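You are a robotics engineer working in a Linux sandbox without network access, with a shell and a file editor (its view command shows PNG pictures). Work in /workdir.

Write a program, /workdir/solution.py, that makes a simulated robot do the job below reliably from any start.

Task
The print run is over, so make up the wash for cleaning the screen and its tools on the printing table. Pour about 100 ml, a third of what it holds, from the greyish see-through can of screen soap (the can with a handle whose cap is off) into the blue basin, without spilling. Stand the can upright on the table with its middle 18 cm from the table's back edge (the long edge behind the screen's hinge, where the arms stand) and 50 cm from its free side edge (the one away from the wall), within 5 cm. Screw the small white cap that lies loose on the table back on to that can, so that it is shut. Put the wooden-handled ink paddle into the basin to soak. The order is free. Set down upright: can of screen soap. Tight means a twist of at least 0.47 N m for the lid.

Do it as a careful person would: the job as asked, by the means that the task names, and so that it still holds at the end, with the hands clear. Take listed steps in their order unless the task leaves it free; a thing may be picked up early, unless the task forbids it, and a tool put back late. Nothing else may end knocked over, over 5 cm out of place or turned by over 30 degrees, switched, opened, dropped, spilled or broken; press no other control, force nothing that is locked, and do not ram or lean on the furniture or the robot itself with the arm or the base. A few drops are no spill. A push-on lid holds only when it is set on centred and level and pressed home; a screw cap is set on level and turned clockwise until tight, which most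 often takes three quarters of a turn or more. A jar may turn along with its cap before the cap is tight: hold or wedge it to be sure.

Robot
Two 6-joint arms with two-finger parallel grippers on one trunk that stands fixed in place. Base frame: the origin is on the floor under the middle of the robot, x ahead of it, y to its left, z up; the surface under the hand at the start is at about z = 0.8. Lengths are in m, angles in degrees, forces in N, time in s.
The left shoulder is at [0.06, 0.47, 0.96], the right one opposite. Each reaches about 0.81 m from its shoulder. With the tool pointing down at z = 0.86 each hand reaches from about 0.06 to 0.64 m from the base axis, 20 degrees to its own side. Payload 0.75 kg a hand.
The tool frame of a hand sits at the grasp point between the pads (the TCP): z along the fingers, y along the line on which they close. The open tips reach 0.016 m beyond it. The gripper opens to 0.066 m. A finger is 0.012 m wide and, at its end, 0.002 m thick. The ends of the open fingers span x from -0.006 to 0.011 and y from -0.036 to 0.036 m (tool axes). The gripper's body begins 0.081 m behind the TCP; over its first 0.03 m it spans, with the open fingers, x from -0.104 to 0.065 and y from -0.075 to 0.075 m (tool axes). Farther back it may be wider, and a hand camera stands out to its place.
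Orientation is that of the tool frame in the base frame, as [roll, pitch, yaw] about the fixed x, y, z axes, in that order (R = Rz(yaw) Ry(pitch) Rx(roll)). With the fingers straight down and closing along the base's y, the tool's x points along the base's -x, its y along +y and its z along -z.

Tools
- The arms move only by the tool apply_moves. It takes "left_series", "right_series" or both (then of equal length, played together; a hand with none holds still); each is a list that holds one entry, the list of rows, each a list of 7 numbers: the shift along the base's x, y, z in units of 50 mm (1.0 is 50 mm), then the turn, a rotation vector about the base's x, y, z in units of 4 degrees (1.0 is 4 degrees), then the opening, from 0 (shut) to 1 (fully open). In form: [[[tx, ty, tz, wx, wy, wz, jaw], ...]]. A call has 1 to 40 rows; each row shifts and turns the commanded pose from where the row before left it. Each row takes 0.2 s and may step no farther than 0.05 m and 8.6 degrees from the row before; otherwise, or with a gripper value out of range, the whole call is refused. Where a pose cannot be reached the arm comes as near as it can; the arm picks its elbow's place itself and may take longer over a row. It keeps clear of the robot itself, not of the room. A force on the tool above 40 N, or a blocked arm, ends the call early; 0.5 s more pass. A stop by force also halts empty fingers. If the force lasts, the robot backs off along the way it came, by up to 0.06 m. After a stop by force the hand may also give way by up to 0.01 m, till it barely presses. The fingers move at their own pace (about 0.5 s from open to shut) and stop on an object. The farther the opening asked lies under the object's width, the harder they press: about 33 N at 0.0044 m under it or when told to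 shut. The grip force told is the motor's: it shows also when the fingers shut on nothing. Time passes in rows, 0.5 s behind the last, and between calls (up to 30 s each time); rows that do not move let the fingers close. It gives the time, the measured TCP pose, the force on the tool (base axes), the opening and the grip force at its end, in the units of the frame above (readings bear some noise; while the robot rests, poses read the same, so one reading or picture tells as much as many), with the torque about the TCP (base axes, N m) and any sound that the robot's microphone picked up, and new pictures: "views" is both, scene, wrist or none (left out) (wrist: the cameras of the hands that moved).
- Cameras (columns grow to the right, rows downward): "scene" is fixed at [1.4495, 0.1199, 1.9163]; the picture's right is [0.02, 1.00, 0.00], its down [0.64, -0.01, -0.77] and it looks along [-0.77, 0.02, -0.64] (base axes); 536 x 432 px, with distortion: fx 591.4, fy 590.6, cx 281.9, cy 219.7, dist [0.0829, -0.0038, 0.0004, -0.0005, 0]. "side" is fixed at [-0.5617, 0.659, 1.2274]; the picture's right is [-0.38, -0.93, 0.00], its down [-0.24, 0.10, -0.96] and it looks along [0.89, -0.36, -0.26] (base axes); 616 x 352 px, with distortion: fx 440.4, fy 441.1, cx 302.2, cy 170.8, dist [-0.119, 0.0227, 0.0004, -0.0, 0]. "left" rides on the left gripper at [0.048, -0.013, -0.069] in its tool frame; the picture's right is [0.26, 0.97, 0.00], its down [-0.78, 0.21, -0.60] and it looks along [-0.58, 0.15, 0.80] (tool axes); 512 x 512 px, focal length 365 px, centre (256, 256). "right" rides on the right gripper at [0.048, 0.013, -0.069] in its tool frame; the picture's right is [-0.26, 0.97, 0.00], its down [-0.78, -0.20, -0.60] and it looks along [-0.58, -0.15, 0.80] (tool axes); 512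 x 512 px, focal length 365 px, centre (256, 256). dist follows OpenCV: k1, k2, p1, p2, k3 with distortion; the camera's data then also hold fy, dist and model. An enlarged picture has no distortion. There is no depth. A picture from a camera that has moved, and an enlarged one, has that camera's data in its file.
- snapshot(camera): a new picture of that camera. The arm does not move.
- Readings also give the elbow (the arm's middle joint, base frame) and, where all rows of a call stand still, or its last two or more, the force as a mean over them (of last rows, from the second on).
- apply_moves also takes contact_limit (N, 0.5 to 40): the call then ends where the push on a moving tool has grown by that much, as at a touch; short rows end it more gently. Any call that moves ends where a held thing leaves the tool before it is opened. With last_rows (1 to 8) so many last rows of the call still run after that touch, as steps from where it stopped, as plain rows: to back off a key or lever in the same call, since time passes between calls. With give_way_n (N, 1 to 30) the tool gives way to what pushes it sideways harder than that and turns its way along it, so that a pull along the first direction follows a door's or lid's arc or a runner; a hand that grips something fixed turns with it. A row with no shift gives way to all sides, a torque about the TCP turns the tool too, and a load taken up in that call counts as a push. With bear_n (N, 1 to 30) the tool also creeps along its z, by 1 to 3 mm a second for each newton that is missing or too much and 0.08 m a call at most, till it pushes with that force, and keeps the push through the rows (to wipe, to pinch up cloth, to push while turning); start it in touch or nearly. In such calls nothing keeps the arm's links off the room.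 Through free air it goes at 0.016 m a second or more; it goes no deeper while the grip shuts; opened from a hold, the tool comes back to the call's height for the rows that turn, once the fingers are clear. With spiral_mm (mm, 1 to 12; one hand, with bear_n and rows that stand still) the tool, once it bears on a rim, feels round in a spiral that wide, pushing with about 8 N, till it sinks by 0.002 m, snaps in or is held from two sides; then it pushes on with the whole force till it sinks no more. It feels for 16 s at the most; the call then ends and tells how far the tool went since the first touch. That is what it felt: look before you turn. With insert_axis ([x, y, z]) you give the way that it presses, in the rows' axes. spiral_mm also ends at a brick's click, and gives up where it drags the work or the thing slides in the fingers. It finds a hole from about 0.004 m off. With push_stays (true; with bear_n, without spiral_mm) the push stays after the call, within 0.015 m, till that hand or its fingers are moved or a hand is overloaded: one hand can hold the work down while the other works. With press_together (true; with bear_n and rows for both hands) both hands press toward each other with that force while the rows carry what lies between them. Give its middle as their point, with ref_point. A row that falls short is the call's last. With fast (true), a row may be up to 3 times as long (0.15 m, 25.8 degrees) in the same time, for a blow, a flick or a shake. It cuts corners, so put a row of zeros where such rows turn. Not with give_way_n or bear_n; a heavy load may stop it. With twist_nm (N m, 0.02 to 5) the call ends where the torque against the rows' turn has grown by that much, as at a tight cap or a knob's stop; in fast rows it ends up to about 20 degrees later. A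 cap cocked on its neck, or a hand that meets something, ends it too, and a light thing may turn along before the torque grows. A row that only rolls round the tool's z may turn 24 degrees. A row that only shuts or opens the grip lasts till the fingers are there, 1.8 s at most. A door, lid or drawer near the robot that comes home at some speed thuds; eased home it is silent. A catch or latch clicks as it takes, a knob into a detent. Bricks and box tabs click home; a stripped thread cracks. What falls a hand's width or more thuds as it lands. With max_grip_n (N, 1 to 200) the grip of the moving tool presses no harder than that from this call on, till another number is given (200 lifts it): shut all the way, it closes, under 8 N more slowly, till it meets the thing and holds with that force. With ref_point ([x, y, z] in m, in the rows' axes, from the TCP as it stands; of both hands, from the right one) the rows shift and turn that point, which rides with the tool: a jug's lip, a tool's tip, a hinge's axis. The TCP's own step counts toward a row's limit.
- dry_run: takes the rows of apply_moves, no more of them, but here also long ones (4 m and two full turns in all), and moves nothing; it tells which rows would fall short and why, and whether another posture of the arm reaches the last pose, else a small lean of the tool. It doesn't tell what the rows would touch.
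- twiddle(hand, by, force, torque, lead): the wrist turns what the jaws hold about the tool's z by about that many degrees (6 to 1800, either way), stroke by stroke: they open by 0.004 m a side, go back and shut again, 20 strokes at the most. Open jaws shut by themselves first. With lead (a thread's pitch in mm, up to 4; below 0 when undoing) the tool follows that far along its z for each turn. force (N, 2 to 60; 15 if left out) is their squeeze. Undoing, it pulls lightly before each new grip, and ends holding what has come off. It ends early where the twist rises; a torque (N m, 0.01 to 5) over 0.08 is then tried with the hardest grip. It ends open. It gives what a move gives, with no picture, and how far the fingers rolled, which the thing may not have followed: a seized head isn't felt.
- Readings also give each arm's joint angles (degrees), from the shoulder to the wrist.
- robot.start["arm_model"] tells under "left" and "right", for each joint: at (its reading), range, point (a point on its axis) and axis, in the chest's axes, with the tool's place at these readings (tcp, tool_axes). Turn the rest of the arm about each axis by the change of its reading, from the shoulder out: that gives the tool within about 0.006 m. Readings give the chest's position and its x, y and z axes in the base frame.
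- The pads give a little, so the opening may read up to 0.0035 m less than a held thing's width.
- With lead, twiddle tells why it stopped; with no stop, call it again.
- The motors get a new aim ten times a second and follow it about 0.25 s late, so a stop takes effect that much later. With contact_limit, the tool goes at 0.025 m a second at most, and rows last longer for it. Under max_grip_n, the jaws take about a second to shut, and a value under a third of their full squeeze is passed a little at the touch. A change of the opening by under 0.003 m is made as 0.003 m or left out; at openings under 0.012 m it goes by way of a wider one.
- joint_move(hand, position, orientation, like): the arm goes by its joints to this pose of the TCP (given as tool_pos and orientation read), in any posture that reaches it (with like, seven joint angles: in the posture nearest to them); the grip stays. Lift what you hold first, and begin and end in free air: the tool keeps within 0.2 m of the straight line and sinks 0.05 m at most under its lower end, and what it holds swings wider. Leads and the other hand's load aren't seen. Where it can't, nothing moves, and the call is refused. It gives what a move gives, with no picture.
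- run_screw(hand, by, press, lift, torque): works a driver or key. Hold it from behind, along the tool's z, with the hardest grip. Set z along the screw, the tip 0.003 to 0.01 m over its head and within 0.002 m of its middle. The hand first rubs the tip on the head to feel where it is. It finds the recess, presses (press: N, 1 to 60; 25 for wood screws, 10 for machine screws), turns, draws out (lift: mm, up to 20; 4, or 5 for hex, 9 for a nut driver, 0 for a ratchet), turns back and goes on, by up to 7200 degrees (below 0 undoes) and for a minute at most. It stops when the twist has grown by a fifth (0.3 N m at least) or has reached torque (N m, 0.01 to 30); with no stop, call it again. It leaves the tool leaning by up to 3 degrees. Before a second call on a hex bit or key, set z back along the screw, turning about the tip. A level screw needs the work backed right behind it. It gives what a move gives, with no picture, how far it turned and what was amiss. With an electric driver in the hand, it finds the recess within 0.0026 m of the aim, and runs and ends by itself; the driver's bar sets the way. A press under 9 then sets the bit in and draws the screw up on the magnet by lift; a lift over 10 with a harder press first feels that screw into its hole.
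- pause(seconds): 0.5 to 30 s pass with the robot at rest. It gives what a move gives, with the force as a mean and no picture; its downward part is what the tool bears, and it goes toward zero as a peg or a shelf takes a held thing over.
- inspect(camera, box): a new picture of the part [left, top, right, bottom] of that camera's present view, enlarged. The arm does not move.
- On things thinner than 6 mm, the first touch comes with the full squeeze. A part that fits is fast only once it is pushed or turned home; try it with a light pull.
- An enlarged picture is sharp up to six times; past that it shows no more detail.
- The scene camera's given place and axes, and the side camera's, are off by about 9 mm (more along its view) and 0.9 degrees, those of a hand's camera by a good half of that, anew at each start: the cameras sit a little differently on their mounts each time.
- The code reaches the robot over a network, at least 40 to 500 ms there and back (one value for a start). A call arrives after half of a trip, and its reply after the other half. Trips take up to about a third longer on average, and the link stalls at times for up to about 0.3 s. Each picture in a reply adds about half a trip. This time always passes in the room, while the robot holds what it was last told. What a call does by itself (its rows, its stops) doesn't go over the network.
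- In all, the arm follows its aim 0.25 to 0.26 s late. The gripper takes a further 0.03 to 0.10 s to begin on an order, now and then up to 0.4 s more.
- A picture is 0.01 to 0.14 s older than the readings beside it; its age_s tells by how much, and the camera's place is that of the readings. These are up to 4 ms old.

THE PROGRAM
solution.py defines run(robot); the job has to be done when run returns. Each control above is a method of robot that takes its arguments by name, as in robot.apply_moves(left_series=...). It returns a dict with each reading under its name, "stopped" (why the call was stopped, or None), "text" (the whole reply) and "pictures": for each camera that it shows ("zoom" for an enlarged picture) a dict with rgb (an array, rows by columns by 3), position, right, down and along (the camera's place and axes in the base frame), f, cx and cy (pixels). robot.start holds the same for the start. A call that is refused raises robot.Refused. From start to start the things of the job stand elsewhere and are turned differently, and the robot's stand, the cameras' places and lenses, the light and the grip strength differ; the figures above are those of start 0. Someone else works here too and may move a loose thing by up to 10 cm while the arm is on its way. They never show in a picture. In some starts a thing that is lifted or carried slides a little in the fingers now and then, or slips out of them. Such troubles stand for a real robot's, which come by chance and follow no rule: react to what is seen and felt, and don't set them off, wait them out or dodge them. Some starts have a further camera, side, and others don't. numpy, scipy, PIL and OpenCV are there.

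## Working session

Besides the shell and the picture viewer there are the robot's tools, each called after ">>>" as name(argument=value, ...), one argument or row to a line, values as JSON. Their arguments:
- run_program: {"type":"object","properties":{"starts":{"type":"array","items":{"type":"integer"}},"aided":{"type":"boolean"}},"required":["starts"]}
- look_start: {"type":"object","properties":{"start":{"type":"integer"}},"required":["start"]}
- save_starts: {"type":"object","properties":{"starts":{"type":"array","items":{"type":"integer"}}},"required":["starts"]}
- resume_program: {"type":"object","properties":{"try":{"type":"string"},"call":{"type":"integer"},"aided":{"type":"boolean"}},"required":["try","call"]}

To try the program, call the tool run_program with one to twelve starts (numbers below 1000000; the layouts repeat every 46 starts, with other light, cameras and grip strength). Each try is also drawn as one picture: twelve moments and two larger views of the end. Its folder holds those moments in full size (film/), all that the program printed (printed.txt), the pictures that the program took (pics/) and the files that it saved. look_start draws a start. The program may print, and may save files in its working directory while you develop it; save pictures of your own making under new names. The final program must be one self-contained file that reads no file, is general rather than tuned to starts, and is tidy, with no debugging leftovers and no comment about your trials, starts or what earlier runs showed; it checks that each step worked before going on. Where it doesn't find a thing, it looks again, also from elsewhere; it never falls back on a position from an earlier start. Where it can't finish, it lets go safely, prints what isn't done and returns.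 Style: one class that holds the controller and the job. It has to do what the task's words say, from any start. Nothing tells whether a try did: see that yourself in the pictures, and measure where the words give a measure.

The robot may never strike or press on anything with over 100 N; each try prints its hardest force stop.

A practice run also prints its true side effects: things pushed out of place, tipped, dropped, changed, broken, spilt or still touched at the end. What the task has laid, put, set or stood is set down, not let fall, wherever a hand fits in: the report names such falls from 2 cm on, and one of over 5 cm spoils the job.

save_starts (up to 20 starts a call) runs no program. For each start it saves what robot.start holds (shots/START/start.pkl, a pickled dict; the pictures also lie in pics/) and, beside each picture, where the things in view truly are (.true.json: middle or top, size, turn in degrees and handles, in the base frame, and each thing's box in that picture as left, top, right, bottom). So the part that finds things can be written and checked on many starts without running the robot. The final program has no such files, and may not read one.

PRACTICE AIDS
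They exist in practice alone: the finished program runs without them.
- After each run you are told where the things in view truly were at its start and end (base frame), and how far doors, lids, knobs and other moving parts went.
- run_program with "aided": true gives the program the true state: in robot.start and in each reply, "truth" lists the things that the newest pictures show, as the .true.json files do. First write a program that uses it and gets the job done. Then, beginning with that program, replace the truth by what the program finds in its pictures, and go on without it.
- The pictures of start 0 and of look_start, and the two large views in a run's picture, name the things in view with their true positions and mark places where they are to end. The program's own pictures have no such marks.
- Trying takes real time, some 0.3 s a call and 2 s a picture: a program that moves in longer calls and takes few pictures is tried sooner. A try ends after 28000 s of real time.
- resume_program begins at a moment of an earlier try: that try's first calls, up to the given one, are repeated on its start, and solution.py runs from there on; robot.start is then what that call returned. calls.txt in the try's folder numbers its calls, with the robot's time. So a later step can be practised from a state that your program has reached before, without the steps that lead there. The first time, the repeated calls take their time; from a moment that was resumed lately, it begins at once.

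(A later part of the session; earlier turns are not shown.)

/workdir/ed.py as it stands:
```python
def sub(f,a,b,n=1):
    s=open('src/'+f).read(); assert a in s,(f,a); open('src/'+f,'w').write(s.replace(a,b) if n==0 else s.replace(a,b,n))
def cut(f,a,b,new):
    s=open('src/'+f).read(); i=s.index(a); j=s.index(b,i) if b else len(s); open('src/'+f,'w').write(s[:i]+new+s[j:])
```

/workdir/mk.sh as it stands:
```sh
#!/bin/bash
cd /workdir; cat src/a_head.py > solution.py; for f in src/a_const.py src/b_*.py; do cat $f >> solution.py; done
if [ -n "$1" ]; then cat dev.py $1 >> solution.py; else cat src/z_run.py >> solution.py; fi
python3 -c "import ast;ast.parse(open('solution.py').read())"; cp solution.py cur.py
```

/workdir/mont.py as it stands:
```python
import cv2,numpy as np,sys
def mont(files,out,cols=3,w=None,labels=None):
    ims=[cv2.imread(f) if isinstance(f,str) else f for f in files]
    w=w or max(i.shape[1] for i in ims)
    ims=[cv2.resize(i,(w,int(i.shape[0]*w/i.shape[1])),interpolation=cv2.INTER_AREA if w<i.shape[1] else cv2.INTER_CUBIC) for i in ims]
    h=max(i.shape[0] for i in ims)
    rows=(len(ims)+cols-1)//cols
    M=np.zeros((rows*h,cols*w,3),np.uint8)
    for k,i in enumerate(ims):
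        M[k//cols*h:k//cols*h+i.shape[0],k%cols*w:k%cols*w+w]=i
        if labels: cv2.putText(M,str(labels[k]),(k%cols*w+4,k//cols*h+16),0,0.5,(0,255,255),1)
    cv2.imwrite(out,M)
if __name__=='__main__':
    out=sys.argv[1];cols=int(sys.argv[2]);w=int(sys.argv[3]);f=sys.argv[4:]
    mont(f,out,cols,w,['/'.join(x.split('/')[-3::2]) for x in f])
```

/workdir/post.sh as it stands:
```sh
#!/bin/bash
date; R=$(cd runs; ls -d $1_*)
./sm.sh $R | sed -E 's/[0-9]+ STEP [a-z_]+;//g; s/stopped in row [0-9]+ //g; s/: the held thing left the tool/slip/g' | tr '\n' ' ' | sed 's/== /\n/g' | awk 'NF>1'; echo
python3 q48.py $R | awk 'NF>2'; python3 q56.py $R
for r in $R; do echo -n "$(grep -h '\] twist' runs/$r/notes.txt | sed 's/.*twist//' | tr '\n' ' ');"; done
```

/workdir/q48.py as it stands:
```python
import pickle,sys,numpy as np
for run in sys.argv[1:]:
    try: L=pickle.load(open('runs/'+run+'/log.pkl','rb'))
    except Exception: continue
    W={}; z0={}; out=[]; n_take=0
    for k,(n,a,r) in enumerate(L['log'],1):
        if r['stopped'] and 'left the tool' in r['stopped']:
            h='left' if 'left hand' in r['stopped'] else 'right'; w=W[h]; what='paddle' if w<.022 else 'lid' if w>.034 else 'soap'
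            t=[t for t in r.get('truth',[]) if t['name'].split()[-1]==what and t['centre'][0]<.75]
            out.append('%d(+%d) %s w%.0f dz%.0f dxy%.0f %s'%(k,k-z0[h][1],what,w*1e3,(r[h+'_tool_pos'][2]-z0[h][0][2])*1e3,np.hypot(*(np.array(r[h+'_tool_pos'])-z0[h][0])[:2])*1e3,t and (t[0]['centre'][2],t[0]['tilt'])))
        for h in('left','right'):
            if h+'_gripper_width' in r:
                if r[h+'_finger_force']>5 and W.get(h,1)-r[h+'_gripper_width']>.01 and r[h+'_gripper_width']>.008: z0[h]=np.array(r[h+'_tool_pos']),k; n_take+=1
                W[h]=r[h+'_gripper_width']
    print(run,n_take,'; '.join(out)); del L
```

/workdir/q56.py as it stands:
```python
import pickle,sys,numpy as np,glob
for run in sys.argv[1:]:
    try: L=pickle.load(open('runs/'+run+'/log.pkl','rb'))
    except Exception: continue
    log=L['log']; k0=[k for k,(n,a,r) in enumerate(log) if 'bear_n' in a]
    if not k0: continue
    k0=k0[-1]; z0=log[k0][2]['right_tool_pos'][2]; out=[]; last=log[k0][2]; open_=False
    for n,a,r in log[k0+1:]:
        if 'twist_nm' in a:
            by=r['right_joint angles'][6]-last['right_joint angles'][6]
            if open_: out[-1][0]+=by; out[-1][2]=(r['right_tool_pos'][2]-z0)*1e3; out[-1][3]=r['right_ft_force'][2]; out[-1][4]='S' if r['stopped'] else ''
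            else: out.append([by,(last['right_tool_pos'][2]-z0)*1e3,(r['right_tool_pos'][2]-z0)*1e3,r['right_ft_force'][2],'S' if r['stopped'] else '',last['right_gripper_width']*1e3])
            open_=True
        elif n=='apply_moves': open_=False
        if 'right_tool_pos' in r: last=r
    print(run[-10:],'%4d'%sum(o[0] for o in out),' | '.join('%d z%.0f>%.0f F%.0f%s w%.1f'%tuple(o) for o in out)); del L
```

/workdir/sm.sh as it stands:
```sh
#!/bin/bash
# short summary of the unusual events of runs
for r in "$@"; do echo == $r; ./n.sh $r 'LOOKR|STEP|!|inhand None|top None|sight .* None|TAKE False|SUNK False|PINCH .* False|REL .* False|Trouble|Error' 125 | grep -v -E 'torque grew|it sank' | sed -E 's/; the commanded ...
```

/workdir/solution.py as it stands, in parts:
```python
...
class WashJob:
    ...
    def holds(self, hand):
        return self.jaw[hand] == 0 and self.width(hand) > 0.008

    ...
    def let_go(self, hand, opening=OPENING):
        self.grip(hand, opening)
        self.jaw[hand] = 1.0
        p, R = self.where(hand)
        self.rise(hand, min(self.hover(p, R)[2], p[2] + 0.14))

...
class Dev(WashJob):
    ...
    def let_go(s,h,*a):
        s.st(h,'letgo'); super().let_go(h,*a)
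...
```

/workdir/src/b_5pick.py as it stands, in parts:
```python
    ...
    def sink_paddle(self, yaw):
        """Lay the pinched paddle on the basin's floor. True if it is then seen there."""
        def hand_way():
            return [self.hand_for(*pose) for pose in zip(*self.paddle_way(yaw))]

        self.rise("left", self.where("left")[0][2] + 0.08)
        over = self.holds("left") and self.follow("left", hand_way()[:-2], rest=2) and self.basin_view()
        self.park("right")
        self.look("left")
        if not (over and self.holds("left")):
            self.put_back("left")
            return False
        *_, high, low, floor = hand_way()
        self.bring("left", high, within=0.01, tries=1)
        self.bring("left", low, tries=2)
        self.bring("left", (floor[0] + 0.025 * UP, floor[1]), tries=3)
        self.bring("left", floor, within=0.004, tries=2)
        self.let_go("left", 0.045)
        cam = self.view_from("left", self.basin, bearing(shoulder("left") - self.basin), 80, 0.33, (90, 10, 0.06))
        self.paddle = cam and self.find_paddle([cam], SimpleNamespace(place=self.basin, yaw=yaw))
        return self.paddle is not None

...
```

```bash
cd /workdir && ./post.sh 042; grep -n 'STEP soak' -A60 runs/042_start226288/notes.txt | cut -c1-220 | grep -v '] top\|] look right' | head -70
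```

```text
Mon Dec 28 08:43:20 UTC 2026
042_start213682 147 PINCH paddle False left p [ 0.3355 -0.0425 1.0206];147 LOOKROUND;252 top None 0.21; 
042_start226288 35 (left hand)slip;114 PINCH paddle False left p [ 0.322 -0.0241 1.0362];114 LOOKROUND;177 (left hand)slip;242 (left hand)slip;244 (left hand)slip;246 LOOKROUND; 
042_start238894 99 PINCH paddle False left p [0.3088 0.0494 0.9649];99 LOOKROUND;203 (right hand)slip;206 LOOKROUND; 
042_start264106 162 PINCH paddle False left p [0.3318 0.0563 1.0277];162 LOOKROUND; 
042_start270409 157 PINCH paddle False left p [ 0.347 -0.0194 1.0219];157 LOOKROUND;217 (right hand)slip;220 LOOKROUND;376 (right hand)slip;378 LOOKROUND; 
042_start276712 215 top None 0.37;216 TAKE False right p [ 0.3532 -0.1363 1.0184];216 LOOKROUND; 
042_start283015 301 None ["right hand out of reach: row 1 (row 1: the arm can't take th; 

042_start226288 13 35(+3) soap w29 dz70 dxy3 []; 177(+9) paddle w19 dz111 dxy435 []; 242(+1) soap w30 dz31 dxy2 []; 244(+3) paddle w0 dz30 dxy2 []
042_start238894 10 203(+1) soap w32 dz30 dxy2 []
042_start270409 17 217(+1) soap w30 dz24 dxy1 []; 376(+2) soap w32 dz53 dxy1 []
tart213682  233 233 z0>-2 F8S w36.0
tart219985  233 233 z0>-2 F-1S w36.5
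tart226288  226 226 z0>-3 F-0S w36.0
tart232591  214 214 z0>-2 F-0S w36.4
tart238894  232 232 z0>-2 F-1S w35.9
tart245197  233 233 z0>-2 F-0S w36.2
tart251500  230 230 z0>-2 F0S w36.0
tart257803  230 230 z0>-2 F-0S w36.5
tart264106  231 231 z0>-2 F-2S w36.0
tart270409  232 232 z0>-2 F0S w35.7
tart276712  232 232 z0>-3 F1S w35.9
tart283015  209 209 z0>-2 F7S w36.6
 0.9625 ; 0.8131 ; 0.8748 ; 0.9438 ; 0.8572 ; 0.8242 ; 0.8138 ; 0.9744 ; 0.9077 ; 0.943 ; 0.9043 ; 0.8889 ;54:[107 186] STEP soak_paddle
55-[107 186] CHECKPOINT soak_paddle 107
56-[107 186] paddle cost 0.8915
57-[107 186] MOVE None
58-[109 195] look left 281 [ 2.8  1.  -2.3] [ 0.8 -0.8 -0.6]
59-[109 195] sight paddle namespace(place=array([ 0.325 , -0.0572,  0.8   ]), yaw=np.int64(275)) 0.8403 2
60-[111 198] look left 138 [ 2.9  1.5 -1.9] [ 1.  -0.9 -0.5]
61-[111 198] sight paddle namespace(place=array([ 0.319, -0.116,  0.8  ]), yaw=np.int64(274)) 0.8106 2
62-[111 198] letgo left p [ 0.3234 -0.0242  0.8881] lag [ 1.   0.6 13.8] [ 1.9  0.4 -0.6] F [2.8, -3.7, 5.9] T [0.33, 0.05, -0.02] w 0.066 0.0 q [-60  35  72  -8  57  28]
63-[114 205] PINCH paddle False left p [ 0.322  -0.0241  1.0362] lag [-0.4  0.7  1.5] [ 2.8  1.2 -1. ] F [-9.9, 18.3, -10.6] T [-0.35, -0.07, -0.01] w 0.066 0.0 q [-60  34  46  -7  86  25]
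64-[114 205] LOOKROUND
65-[117 210] look left 276 [-2.9 -0.3  0.9] [ 0.8  0.5 -0.6]
66-[119 213] look left 839 [ 0.6 -0.3 -0.4] [ 1.4 -0.2 -0.6]
67-[121 216] look left 851 [-0.1  1.  -0.2] [ 1.3 -0.  -0.5]
68-[123 220] look left 907 [-2.8  2.   0.1] [ 0.6  0.2 -0.4]
73-[132 235] basin [0.394 0.481 0.8  ] 0.8598 {}
74-[132 235] can namespace(place=array([ 0.5245, -0.0132,  0.8   ]), yaw=np.float64(-63.75)) 7.871
75-[132 235] sight paddle namespace(place=array([ 0.316, -0.146,  0.8  ]), yaw=np.int64(274)) 0.8704 1
76-[132 235] sight cap namespace(place=array([ 0.4225, -0.0605,  0.8   ]), yaw=0) 0.8983 1
79-[134 244] paddle cost inf
80-[134 244] MOVE None
82-[137 255] sight paddle namespace(place=array([ 0.3172, -0.1448,  0.8   ]), yaw=np.int64(274)) 0.8438 2
84-[139 258] sight paddle namespace(place=array([ 0.3172, -0.1436,  0.8   ]), yaw=np.int64(274)) 0.8395 2
86-[141 261] tint 0.0819
87-[141 261] tint 0.0828
88-[143 265] PINCH paddle True right p [ 0.3143 -0.1289  0.8184] lag [1.3 0.1 0.2] [-0.4  0.1  0.2] F [-3.8, -5.1, 4.4] T [0.4, -0.28, -0.06] w 0.0187 33.4 q [ 50  22 110  13  38 118]
90-[151 277] letgo right p [0.3363 0.0445 0.821 ] lag [ 1.1 -2.1 -3.8] [-1.3  0.4 -0. ] F [-10.5, -18.9, 5.5] T [-0.38, 0.11, -0.02] w 0.0187 33.2 q [ 59  50  59   9  63 123]
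92-[155 284] sight paddle namespace(place=array([0.3372, 0.03  , 0.8   ]), yaw=np.float64(286.0)) 0.8748 2
93-[155 284] paddle cost 0.5037
94-[155 284] MOVE None
95-[158 293] look left 452 [ 2.3  1.6 -1.1] [ 1.  -0.4 -0.6]
96-[158 293] sight paddle namespace(place=array([0.336 , 0.0324, 0.8   ]), yaw=np.float64(286.0)) 0.8535 2
97-[160 296] look left 275 [ 2.2  1.7 -1.3] [ 1.1 -0.6 -0.6]
98-[160 296] sight paddle namespace(place=array([0.336 , 0.0324, 0.8   ]), yaw=np.float64(286.0)) 0.8478 2
99-[165 302] look left 35 [ 2.3  1.8 -0.9] [ 1.  -0.5 -0.8]
100-[165 302] tint 0.0599
101-[165 302] tint 0.0768
102-[168 307] PINCH paddle True left p [0.3319 0.0487 0.8191] lag [-0.8  1.2 12.5] [ 1.6  0.7 -0.7] F [2.7, -2.7, 5.9] T [0.28, 0.01, -0.02] w 0.0187 32.7 q [-57  38  79  -1  62  17]
104-[173 323] basin [0.391 0.472 0.8  ] 0.678 {}
105-[175 329] look left 0 [ 2.3  1.8 -0.9] [ 1.  -0.5 -0.8]
106-[177 333]   ! apply_moves stopped in row 9 (left hand): the held thing left the tool; the commanded pose is now the measured one ['stopped in row 9 (left hand): the held thing left the tool; the commanded pose is now
107-[177 333] letgo left p [0.3774 0.4815 0.9299] lag [0. 0. 0.] [0. 0. 0.] F [0.7, -0.5, -0.6] T [0.04, 0.07, 0.01] w 0.0 25.5 q [  2  -3 120  -1  63   2]
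108-[181 339] look left 0 [ 2.3  1.8 -0.9] [ 1.  -0.5 -0.8]
109-[181 339] sight paddle namespace(place=array([0.4096, 0.493 , 0.8   ]), yaw=np.int64(-2)) 0.7108 2
110-[181 339] SUNK True
111-[181 339] STEP cap_can
112-[181 339] CHECKPOINT cap_can 181
113-[181 339] MOVE ('left', np.int64(285), np.int64(5), array([0.512, 0.102, 0.8  ]), np.int64(0))
114-[183 345] look left 452 [ 1.4 -0.3 -1.7] [ 1.  -0.9 -1. ]
```

```bash
cd /workdir && cat > /tmp/p.py <<'EOF'
from ed import *
sub('b_5pick.py','''        self.let_go("left", 0.045)
''','''        if not self.holds("left"):
            print("The paddle was not set down: it slipped from the fingers over the basin.")
        self.let_go("left", 0.045)
''')
EOF
PYTHONPATH=. python3 /tmp/p.py; grep -n '.\{121,\}' src/*.py; ./mk.sh; wc solution.py; python3 -m pyflakes solution.py 2>&1 | head; grep -n 'open(\|pickle\|truth\|print(' solution.py; sed -n 105,125p solution.py; tail -8 solution.py
python3 - <<'EOF'
import ast,re
src=open('/workdir/solution.py').read(); t=ast.parse(src)
names=[n.name for n in ast.walk(t) if isinstance(n,ast.FunctionDef)]+[x.id for n in t.body if isinstance(n,ast.Assign) for tt in n.targets for x in ast.walk(tt) if isinstance(x,ast.Name)]
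print([n for n in names if len(re.findall(r'\b'+n+r'\b',src))<2])
EOF
```

```text
 1675 10160 84681 solution.py
python3.13: No module named pyflakes
1448:            print("The paddle was not set down: it slipped from the fingers over the basin.")
1668:            print(f"Not done: {name}, because {reason}." if reason else f"Done: {name}.")
    return np.stack([np.cos(angle), np.sin(angle), np.zeros_like(angle)], -1)


def bearing(vector):
    return np.degrees(np.arctan2(vector[..., 1], vector[..., 0]))


def wrap(angle):
    return (angle + 180.0) % 360.0 - 180.0


def span(a, b):
    """Distance seen from above."""
    return np.hypot(a[..., 0] - b[..., 0], a[..., 1] - b[..., 1])


def at_height(point, height):
    return point * [1, 1, 0] + np.multiply.outer(TABLE_Z + height, UP)


def combinations(*choices):
            print(f"Not done: {name}, because {reason}." if reason else f"Done: {name}.")
        for hand in SIDE:
            with suppress(RuntimeError):
                self.park(hand)


def run(robot):
    WashJob(robot).do()
['__init__', 'find_cap', 'find_can']
```

View /workdir/runs/042_start270409/film.png

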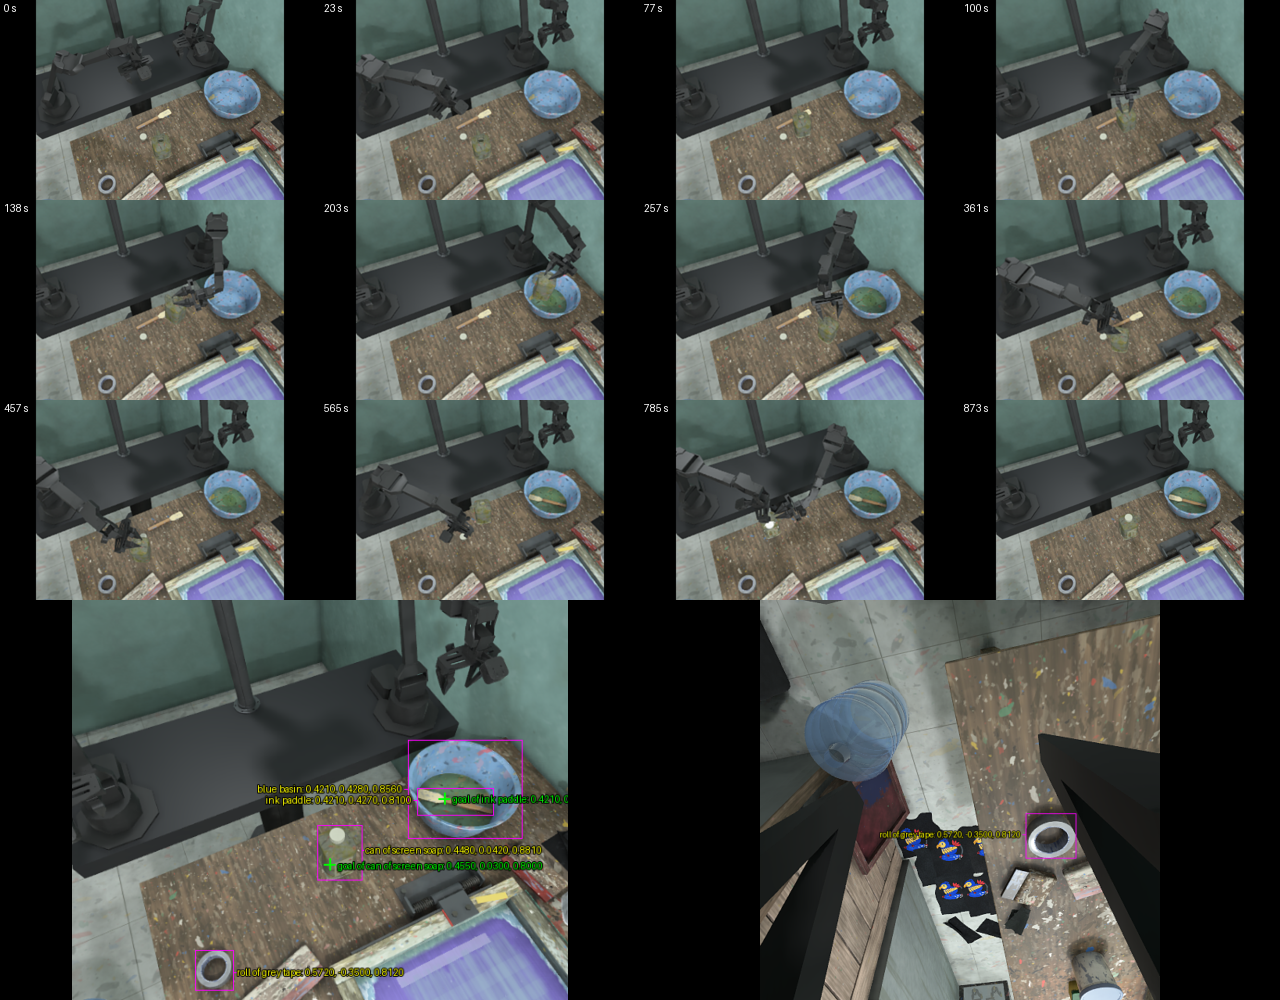

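>>> run_program(
  starts=[289318,295621,301924,308227,314530,320833,327136,333439,339742,346045,352348,358651],
)

```text
start 289318: the program ran to its end; ended at 726 s after 394 calls; force stops 0; side effects: none; picture: runs/043_start289318/film.png
truly, at the start (base frame, m): can of screen soap middle [0.51, 0.005, 0.881], turned 90.0 degrees; blue basin middle [0.41, 0.275, 0.856], turned 90.0 degrees; back strip of the printing table top [0.395, 0.13, 0.8], turned 90.0 degrees; ink paddle middle [0.33, -0.033, 0.806], turned 70.0 degrees; lid middle [0.42, -0.11, 0.808], turned 90.0 degrees
truly, at the end (base frame, m): can of screen soap middle [0.446, 0.041, 0.881], turned 141.0 degrees; blue basin middle [0.408, 0.272, 0.856], turned 89.0 degrees; back strip of the printing table top [0.395, 0.13, 0.8], turned 90.0 degrees; ink paddle middle [0.408, 0.272, 0.81], turned 65.0 degrees; roll of grey tape middle [0.572, -0.35, 0.812], turned 90.0 degrees
Done: pour the soap.
Done: soak the paddle.
Done: screw the cap on.
Done: stand the can in its place.

start 295621: the program ran to its end; ended at 621 s after 358 calls; force stops 0; side effects: none; picture: runs/043_start295621/film.png
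truly, at the start (base frame, m): can of screen soap middle [0.549, 0.103, 0.881], turned 47.0 degrees; blue basin middle [0.467, 0.371, 0.856], turned 0.0 degrees; back strip of the printing table top [0.445, 0.23, 0.8], turned 90.0 degrees; ink paddle middle [0.38, 0.1, 0.806], turned 90.0 degrees; lid middle [0.47, -0.01, 0.808], turned 90.0 degrees
truly, at the end (base frame, m): can of screen soap middle [0.5, 0.154, 0.881], turned 53.0 degrees; blue basin middle [0.472, 0.371, 0.856], turned 0.0 degrees; back strip of the printing table top [0.445, 0.23, 0.8], turned 90.0 degrees; ink paddle middle [0.472, 0.371, 0.81], turned 0.0 degrees; lid middle [0.491, 0.142, 0.959], turned 125.0 degrees
Done: pour the soap.
Done: soak the paddle.
Done: screw the cap on.
Done: stand the can in its place.

start 301924: the program ran to its end; ended at 475 s after 282 calls; force stops 0; side effects: none; picture: runs/043_start301924/film.png
truly, at the start (base frame, m): can of screen soap middle [0.48, 0.044, 0.881], turned -29.0 degrees; blue basin middle [0.398, 0.462, 0.856], turned -172.0 degrees; back strip of the printing table top [0.395, 0.18, 0.8], turned 90.0 degrees; ink paddle middle [0.348, -0.059, 0.806], turned -89.0 degrees; lid middle [0.42, -0.06, 0.808], turned 90.0 degrees
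truly, at the end (base frame, m): can of screen soap middle [0.456, 0.09, 0.881], turned 74.0 degrees; blue basin middle [0.393, 0.452, 0.856], turned -172.0 degrees; back strip of the printing table top [0.395, 0.18, 0.8], turned 90.0 degrees; ink paddle middle [0.393, 0.452, 0.81], turned -120.0 degrees
Done: pour the soap.
Done: soak the paddle.
Done: screw the cap on.
Done: stand the can in its place.

start 308227: the program ran to its end; ended at 1042 s after 492 calls; force stops 0; side effects: spatula was dropped, not set down; ink paddle was let fall 19 cm into its place; picture: runs/043_start308227/film.png
truly, at the start (base frame, m): can of screen soap middle [0.429, -0.005, 0.881], turned 103.0 degrees; blue basin middle [0.396, 0.361, 0.856], turned 93.0 degrees; back strip of the printing table top [0.395, 0.13, 0.8], turned 90.0 degrees; ink paddle middle [0.327, -0.089, 0.806], turned -90.0 degrees; lid middle [0.42, -0.11, 0.808], turned 90.0 degrees
truly, at the end (base frame, m): can of screen soap middle [0.461, 0.042, 0.881], turned 73.0 degrees; blue basin middle [0.396, 0.361, 0.856], turned 93.0 degrees; back strip of the printing table top [0.395, 0.13, 0.8], turned 90.0 degrees; ink paddle middle [0.39, 0.373, 0.81], turned 28.0 degrees; roll of grey tape middle [0.572, -0.35, 0.812], turned 90.0 degrees
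Done: pour the soap.
Done: soak the paddle.
Done: screw the cap on.
Done: stand the can in its place.

start 314530: the program ran to its end; ended at 615 s after 366 calls; force stops 0; side effects: none; picture: runs/043_start314530/film.png
truly, at the start (base frame, m): can of screen soap middle [0.532, 0.117, 0.881], turned 51.0 degrees; blue basin middle [0.458, 0.376, 0.856], turned 89.0 degrees; back strip of the printing table top [0.445, 0.18, 0.8], turned 90.0 degrees; ink paddle middle [0.334, 0.036, 0.806], turned 91.0 degrees; lid middle [0.47, -0.06, 0.808], turned 90.0 degrees
truly, at the end (base frame, m): can of screen soap middle [0.517, 0.07, 0.881], turned 80.0 degrees; blue basin middle [0.458, 0.376, 0.856], turned 89.0 degrees; back strip of the printing table top [0.445, 0.18, 0.8], turned 90.0 degrees; ink paddle middle [0.458, 0.376, 0.812], turned -136.0 degrees
Done: pour the soap.
Done: soak the paddle.
Done: screw the cap on.
Done: stand the can in its place.

start 320833: the program ran to its end; ended at 900 s after 418 calls; force stops 0; side effects: none; picture: runs/043_start320833/film.png
truly, at the start (base frame, m): can of screen soap middle [0.503, 0.083, 0.881], turned -169.0 degrees; blue basin middle [0.43, 0.359, 0.856], turned 94.0 degrees; back strip of the printing table top [0.395, 0.13, 0.8], turned 90.0 degrees; ink paddle middle [0.298, -0.066, 0.806], turned 91.0 degrees; lid middle [0.42, -0.11, 0.808], turned 90.0 degrees
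truly, at the end (base frame, m): can of screen soap middle [0.44, 0.033, 0.881], turned 140.0 degrees; blue basin middle [0.431, 0.36, 0.856], turned 94.0 degrees; back strip of the printing table top [0.395, 0.13, 0.8], turned 90.0 degrees; ink paddle middle [0.431, 0.36, 0.81], turned -137.0 degrees; roll of grey tape middle [0.572, -0.35, 0.812], turned 90.0 degrees
Done: pour the soap.
Done: soak the paddle.
Done: screw the cap on.
Done: stand the can in its place.

start 327136: the program ran to its end; ended at 565 s after 303 calls; force stops 0; side effects: none; picture: runs/043_start327136/film.png
truly, at the start (base frame, m): can of screen soap middle [0.519, 0.079, 0.881], turned -36.0 degrees; blue basin middle [0.43, 0.36, 0.856], turned 90.0 degrees; back strip of the printing table top [0.395, 0.18, 0.8], turned 90.0 degrees; ink paddle middle [0.295, 0.05, 0.806], turned -95.0 degrees; strip of yellow tape middle [0.714, 0.377, 0.846], turned 76.0 degrees
truly, at the end (base frame, m): can of screen soap middle [0.47, 0.096, 0.881], turned 55.0 degrees; blue basin middle [0.43, 0.36, 0.856], turned 90.0 degrees; back strip of the printing table top [0.395, 0.18, 0.8], turned 90.0 degrees; ink paddle middle [0.43, 0.356, 0.81], turned 0.0 degrees; lid middle [0.462, 0.084, 0.959], turned 56.0 degrees
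Done: pour the soap.
Done: soak the paddle.
Done: screw the cap on.
Done: stand the can in its place.

start 333439: the program ran to its end; ended at 536 s after 298 calls; force stops 0; side effects: none; picture: runs/043_start333439/film.png
truly, at the start (base frame, m): can of screen soap middle [0.51, 0.1, 0.881], turned 174.0 degrees; blue basin middle [0.422, 0.415, 0.856], turned -170.0 degrees; back strip of the printing table top [0.395, 0.18, 0.8], turned 90.0 degrees; ink paddle middle [0.296, 0.006, 0.806], turned -96.0 degrees; lid middle [0.42, -0.06, 0.808], turned 90.0 degrees
truly, at the end (base frame, m): can of screen soap middle [0.449, 0.093, 0.881], turned 97.0 degrees; blue basin middle [0.422, 0.415, 0.856], turned -170.0 degrees; back strip of the printing table top [0.395, 0.18, 0.8], turned 90.0 degrees; ink paddle middle [0.422, 0.411, 0.811], turned 0.0 degrees; lid middle [0.451, 0.078, 0.959], turned 150.0 degrees
Done: pour the soap.
Done: soak the paddle.
Done: screw the cap on.
Done: stand the can in its place.

start 339742: the program ran to its end; ended at 594 s after 344 calls; force stops 0; side effects: none; picture: runs/043_start339742/film.png
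truly, at the start (base frame, m): can of screen soap middle [0.516, 0.076, 0.881], turned -44.0 degrees; blue basin middle [0.488, 0.43, 0.856], turned 180.0 degrees; back strip of the printing table top [0.445, 0.18, 0.8], turned 90.0 degrees; ink paddle middle [0.376, -0.041, 0.806], turned 99.0 degrees
truly, at the end (base frame, m): can of screen soap middle [0.496, 0.073, 0.881], turned 82.0 degrees; blue basin middle [0.493, 0.434, 0.856], turned 180.0 degrees; back strip of the printing table top [0.445, 0.18, 0.8], turned 90.0 degrees; ink paddle middle [0.494, 0.431, 0.811], turned -140.0 degrees
Done: pour the soap.
Done: soak the paddle.
Done: screw the cap on.
Done: stand the can in its place.

start 346045: the program ran to its end; ended at 802 s after 431 calls; force stops 0; side effects: none; picture: runs/043_start346045/film.png
truly, at the start (base frame, m): can of screen soap middle [0.436, -0.012, 0.881], turned 84.0 degrees; blue basin middle [0.385, 0.334, 0.856], turned 177.0 degrees; back strip of the printing table top [0.395, 0.13, 0.8], turned 90.0 degrees; ink paddle middle [0.312, -0.063, 0.806], turned -83.0 degrees; lid middle [0.42, -0.11, 0.808], turned 90.0 degrees
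truly, at the end (base frame, m): can of screen soap middle [0.458, 0.045, 0.881], turned 88.0 degrees; blue basin middle [0.387, 0.334, 0.856], turned 177.0 degrees; back strip of the printing table top [0.395, 0.13, 0.8], turned 90.0 degrees; ink paddle middle [0.387, 0.334, 0.81], turned -1.0 degrees; roll of grey tape middle [0.572, -0.35, 0.812], turned 90.0 degrees
Done: pour the soap.
Done: soak the paddle.
Done: screw the cap on.
Done: stand the can in its place.

start 352348: the program ran to its end; ended at 770 s after 420 calls; force stops 0; side effects: none; picture: runs/043_start352348/film.png
truly, at the start (base frame, m): can of screen soap middle [0.5, 0.049, 0.881], turned -54.0 degrees; blue basin middle [0.395, 0.403, 0.856], turned 86.0 degrees; back strip of the printing table top [0.395, 0.18, 0.8], turned 90.0 degrees; ink paddle middle [0.31, 0.072, 0.806], turned -95.0 degrees
truly, at the end (base frame, m): can of screen soap middle [0.451, 0.094, 0.881], turned 96.0 degrees; blue basin middle [0.389, 0.401, 0.856], turned 87.0 degrees; back strip of the printing table top [0.395, 0.18, 0.8], turned 90.0 degrees; ink paddle middle [0.391, 0.396, 0.811], turned -150.0 degrees; lid middle [0.453, 0.08, 0.959], turned 135.0 degrees
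Done: pour the soap.
Done: soak the paddle.
Done: screw the cap on.
Done: stand the can in its place.

start 358651: the program ran to its end; ended at 834 s after 474 calls; force stops 0; side effects: none; picture: runs/043_start358651/film.png
truly, at the start (base frame, m): can of screen soap middle [0.511, -0.144, 0.881], turned -79.0 degrees; blue basin middle [0.405, 0.409, 0.856], turned 174.0 degrees; back strip of the printing table top [0.395, 0.13, 0.8], turned 90.0 degrees; ink paddle middle [0.336, -0.048, 0.806], turned 97.0 degrees; lid middle [0.42, -0.11, 0.808], turned 90.0 degrees
truly, at the end (base frame, m): can of screen soap middle [0.448, 0.041, 0.881], turned 91.0 degrees; blue basin middle [0.406, 0.41, 0.856], turned 173.0 degrees; back strip of the printing table top [0.395, 0.13, 0.8], turned 90.0 degrees; ink paddle middle [0.407, 0.409, 0.81], turned -136.0 degrees; roll of grey tape middle [0.572, -0.35, 0.812], turned 90.0 degrees
Done: pour the soap.
Done: soak the paddle.
Done: screw the cap on.
Done: stand the can in its place.
```

```bash
cd /workdir; ls runs/043_start308227 runs/043_start308227/pics | head -20; wc -l runs/043_start308227/calls.txt; grep -n -i 'left the tool\|stopp' runs/043_start308227/calls.txt | cut -c1-260; head -5 runs/043_start308227/calls.txt | cut -c1-300; for r in runs/043_*; do echo $r $(grep -c -i 'left the tool' $r/calls.txt); done
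```

```text
runs/043_start308227:
calls.txt
film
film.png
pics
printed.txt
solution.py

runs/043_start308227/pics:
000_left.json
000_left.png
000_right.json
000_right.png
000_scene.json
000_scene.png
000_side.json
000_side.png
005_left.json
005_left.png
008_left.json
492 runs/043_start308227/calls.txt
1 2.2 s apply_moves
2 5.5 s apply_moves
3 7.5 s apply_moves
4 8.0 s snapshot
5 11.0 s apply_moves
runs/043_start289318 0
runs/043_start295621 0
runs/043_start301924 0
runs/043_start308227 0
runs/043_start314530 0
runs/043_start320833 0
runs/043_start327136 0
runs/043_start333439 0
runs/043_start339742 0
runs/043_start346045 0
runs/043_start352348 0
runs/043_start358651 0
```

View /workdir/runs/043_start308227/film.png

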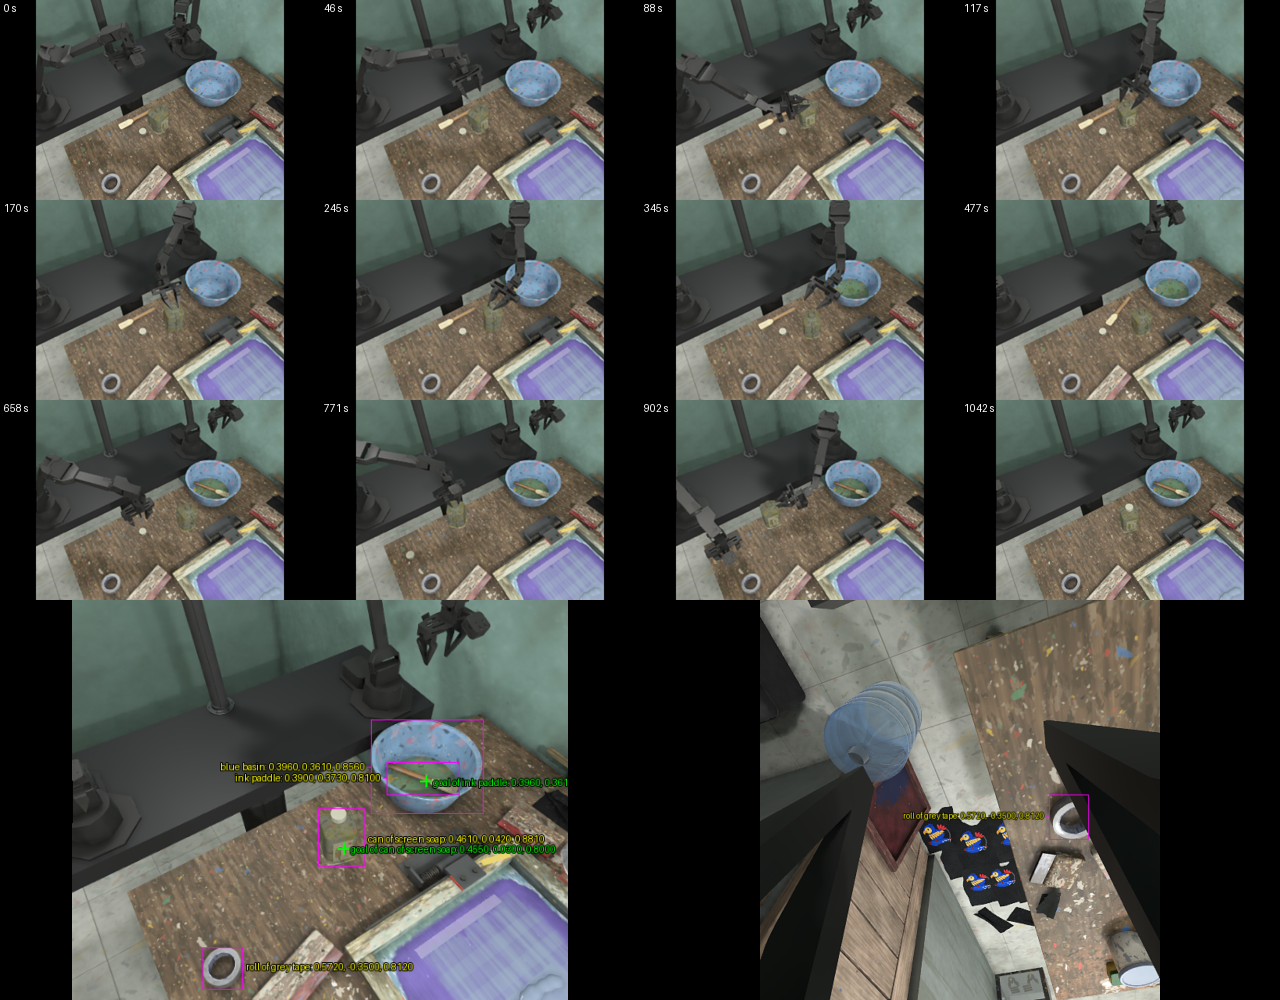

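```bash
cd /workdir && awk '$2>470 && $2<660' runs/043_start308227/calls.txt | awk '{printf "%s:%s:%s ",$1,$2,substr($4,1,4)}'; echo; ls runs/043_start308227/pics | grep png | tr '\n' ' '; cat runs/043_start308227/pics/005_left.json; python3 q48.py $(cd runs; ls -d 03[1-5]_* 04[12]_*) | awk 'NF>2'
```

```text
226:471.4:appl 227:475.2:appl 228:477.1:appl 229:477.6:snap 230:481.1:appl 231:481.5:snap 232:484.6:appl 233:485.1:snap 234:488.6:appl 235:489.1:snap 236:492.9:appl 237:494.7:appl 238:495.1:snap 239:498.8:appl 240:499.3:snap 241:502.9:appl 242:503.4:snap 243:507.1:appl 244:507.7:snap 245:514.8:appl 246:518.9:appl 247:519.4:snap 248:530.7:appl 249:532.1:appl 250:532.5:snap 251:535.8:appl 252:536.3:snap 253:539.0:appl 254:539.4:snap 255:541.5:appl 256:542.8:appl 257:544.2:appl 258:545.5:appl 259:547.5:appl 260:549.5:appl 261:551.2:appl 262:552.9:appl 263:554.6:appl 264:556.4:appl 265:556.9:snap 266:558.9:appl 267:562.0:appl 268:564.8:appl 269:567.3:appl 270:569.0:appl 271:569.5:snap 272:576.1:appl 273:576.5:snap 274:579.6:appl 275:580.0:snap 276:582.9:appl 277:583.3:snap 278:585.3:appl 279:587.5:appl 280:589.8:appl 281:591.3:appl 282:597.3:appl 283:597.8:snap 284:600.5:appl 285:602.5:appl 286:604.3:appl 287:604.7:snap 288:608.2:appl 289:608.6:snap 290:611.8:appl 291:612.2:snap 292:615.6:appl 293:616.1:snap 294:620.1:appl 295:622.0:appl 296:622.5:snap 297:626.1:appl 298:626.6:snap 299:630.1:appl 300:630.6:snap 301:634.3:appl 302:634.7:snap 303:641.5:appl 304:645.2:appl 305:645.7:snap 306:651.1:appl 307:657.7:appl 308:658.1:snap 
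000_left.png 000_right.png 000_scene.png 000_side.png 005_left.png 008_left.png 010_left.png 013_left.png 017_right.png 019_right.png 022_right.png 024_right.png 027_right.png 031_right.png 034_right.png 040_right.png 049_right.png 057_right.png 061_left.png 064_left.png 067_left.png 078_left.png 086_left.png 089_left.png 091_left.png 093_left.png 102_left.png 109_left.png 113_left.png 115_left.png 121_left.png 126_left.png 130_left.png 132_left.png 134_left.png 137_left.png 142_left.png 144_left.png 153_right.png 154_left.png 158_zoom.png 160_zoom.png 162_zoom.png 165_zoom.png 167_zoom.png 169_zoom.png 171_zoom.png 173_zoom.png 175_zoom.png 178_zoom.png 181_zoom.png 184_zoom.png 188_zoom.png 196_left.png 203_left.png 206_left.png 209_left.png 211_left.png 218_left.png 225_left.png 228_right.png 231_right.png 236_right.png 242_right.png 249_right.png 252_left.png 254_left.png 257_left.png 263_left.png 269_left.png 271_left.png 273_left.png 275_left.png 278_right.png 280_right.png 283_right.png 285_right.png 288_left.png 292_left.png 294_left.png 296_left.png 307_left.png 314_left.png 316_left.png 318_left.png 320_left.png 327_left.png 331_left.png 333_left.png 335_left.png 337_left.png 341_right.png 343_right.png 345_right.png 347_right.png 350_left.png 354_right.png 356_right.png 361_right.png 370_right.png 376_right.png 379_left.png 381_left.png 383_left.png 390_left.png 397_left.png 400_right.png 402_right.png 405_right.png 415_right.png 420_left.png 422_left.png 424_left.png 426_left.png 429_right.png 432_right.png 434_right.png 436_right.png 438_right.png 440_right.png 442_right.png 447_right.png 454_right.png 460_right.png 463_left.png 466_left.png 469_left.png 476_right.png 478_right.png 482_right.png 489_right.png 493_right.png 499_right.png 501_right.png 523_right.png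 526_right.png 529_right.png 531_right.png 539_right.png 545_right.png {"position": [0.2217, 0.3558, 1.2395], "right": [-0.0798, 0.996, 0.0399], "down": [0.8942, 0.0539, 0.4444], "along": [0.4406, 0.0712, -0.8949], "f": 364.8, "cx": 256.0, "cy": 256.0, "age_s": 0.041}031_start1001 12 36(+3) soap w31 dz65 dxy31 []
031_start1003 16 202(+2) soap w29 dz60 dxy4 []; 238(+2) soap w29 dz58 dxy4 []; 442(+1) lid w34 dz48 dxy2 []
031_start1004 16 41(+5) paddle w22 dz71 dxy89 []; 79(+2) soap w31 dz57 dxy4 []; 140(+5) soap w30 dz52 dxy127 []; 446(+1) soap w34 dz33 dxy2 []
031_start1006 13 58(+2) soap w30 dz59 dxy1 []
032_start1014 16 187(+1) soap w29 dz30 dxy2 []; 248(+3) soap w29 dz68 dxy23 []; 410(+1) lid w34 dz43 dxy2 []
032_start1018 15 215(+3) paddle w19 dz199 dxy435 []
032_start1055 16 300(+1) soap w32 dz34 dxy1 []; 339(+3) soap w32 dz47 dxy43 []
033_start1025 15 61(+2) soap w29 dz98 dxy5 []; 172(+1) soap w29 dz29 dxy3 []; 409(+1) soap w34 dz45 dxy1 []
033_start1033 15 260(+1) soap w30 dz28 dxy1 []; 292(+1) soap w31 dz24 dxy2 []
034_start1036 15 163(+1) soap w30 dz28 dxy1 []; 370(+2) lid w34 dz61 dxy82 []
034_start1037 14 214(+4) soap w29 dz62 dxy57 []
034_start1038 11 279(+1) soap w34 dz48 dxy1 []
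034_start1044 13 105(+2) paddle w15 dz31 dxy1 []; 306(+1) soap w34 dz35 dxy2 []; 344(+2) soap w34 dz54 dxy86 []
034_start1045 13 166(+1) paddle w19 dz54 dxy2 []
035_start220461 12 51(+2) soap w30 dz78 dxy5 []
035_start350987 10 35(+2) soap w30 dz77 dxy5 []; 168(+5) soap w31 dz62 dxy225 []
035_start47002 15 149(+1) soap w30 dz28 dxy2 []; 298(+4) soap w32 dz55 dxy50 []; 338(+2) soap w31 dz59 dxy3 []
035_start69540 11 202(+1) soap w30 dz31 dxy2 []
041_start144349 12 33(+2) paddle w21 dz23 dxy1 []
041_start194773 19 289(+2) soap w29 dz58 dxy2 []; 329(+1) soap w28 dz35 dxy2 []; 369(+2) soap w29 dz59 dxy2 []; 429(+1) soap w32 dz33 dxy2 []
041_start207379 12 308(+1) lid w34 dz45 dxy1 []
042_start226288 13 35(+3) soap w29 dz70 dxy3 []; 177(+9) paddle w19 dz111 dxy435 []; 242(+1) soap w30 dz31 dxy2 []; 244(+3) paddle w0 dz30 dxy2 []
042_start238894 10 203(+1) soap w32 dz30 dxy2 []
042_start270409 17 217(+1) soap w30 dz24 dxy1 []; 376(+2) soap w32 dz53 dxy1 []
```

```bash
cd /workdir && python3 - <<'EOF'
import cv2
from mont import mont
n=['257_left','263_left','269_left','271_left','273_left','275_left','278_right','280_right','283_right','288_left','292_left','294_left','296_left','307_left','314_left','316_left','318_left','320_left','327_left','331_left']
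mont([cv2.imread('runs/043_start308227/pics/%s.png'%k) for k in n],'v/a.png',5,330,n)
EOF
```

```text
(no output)
```

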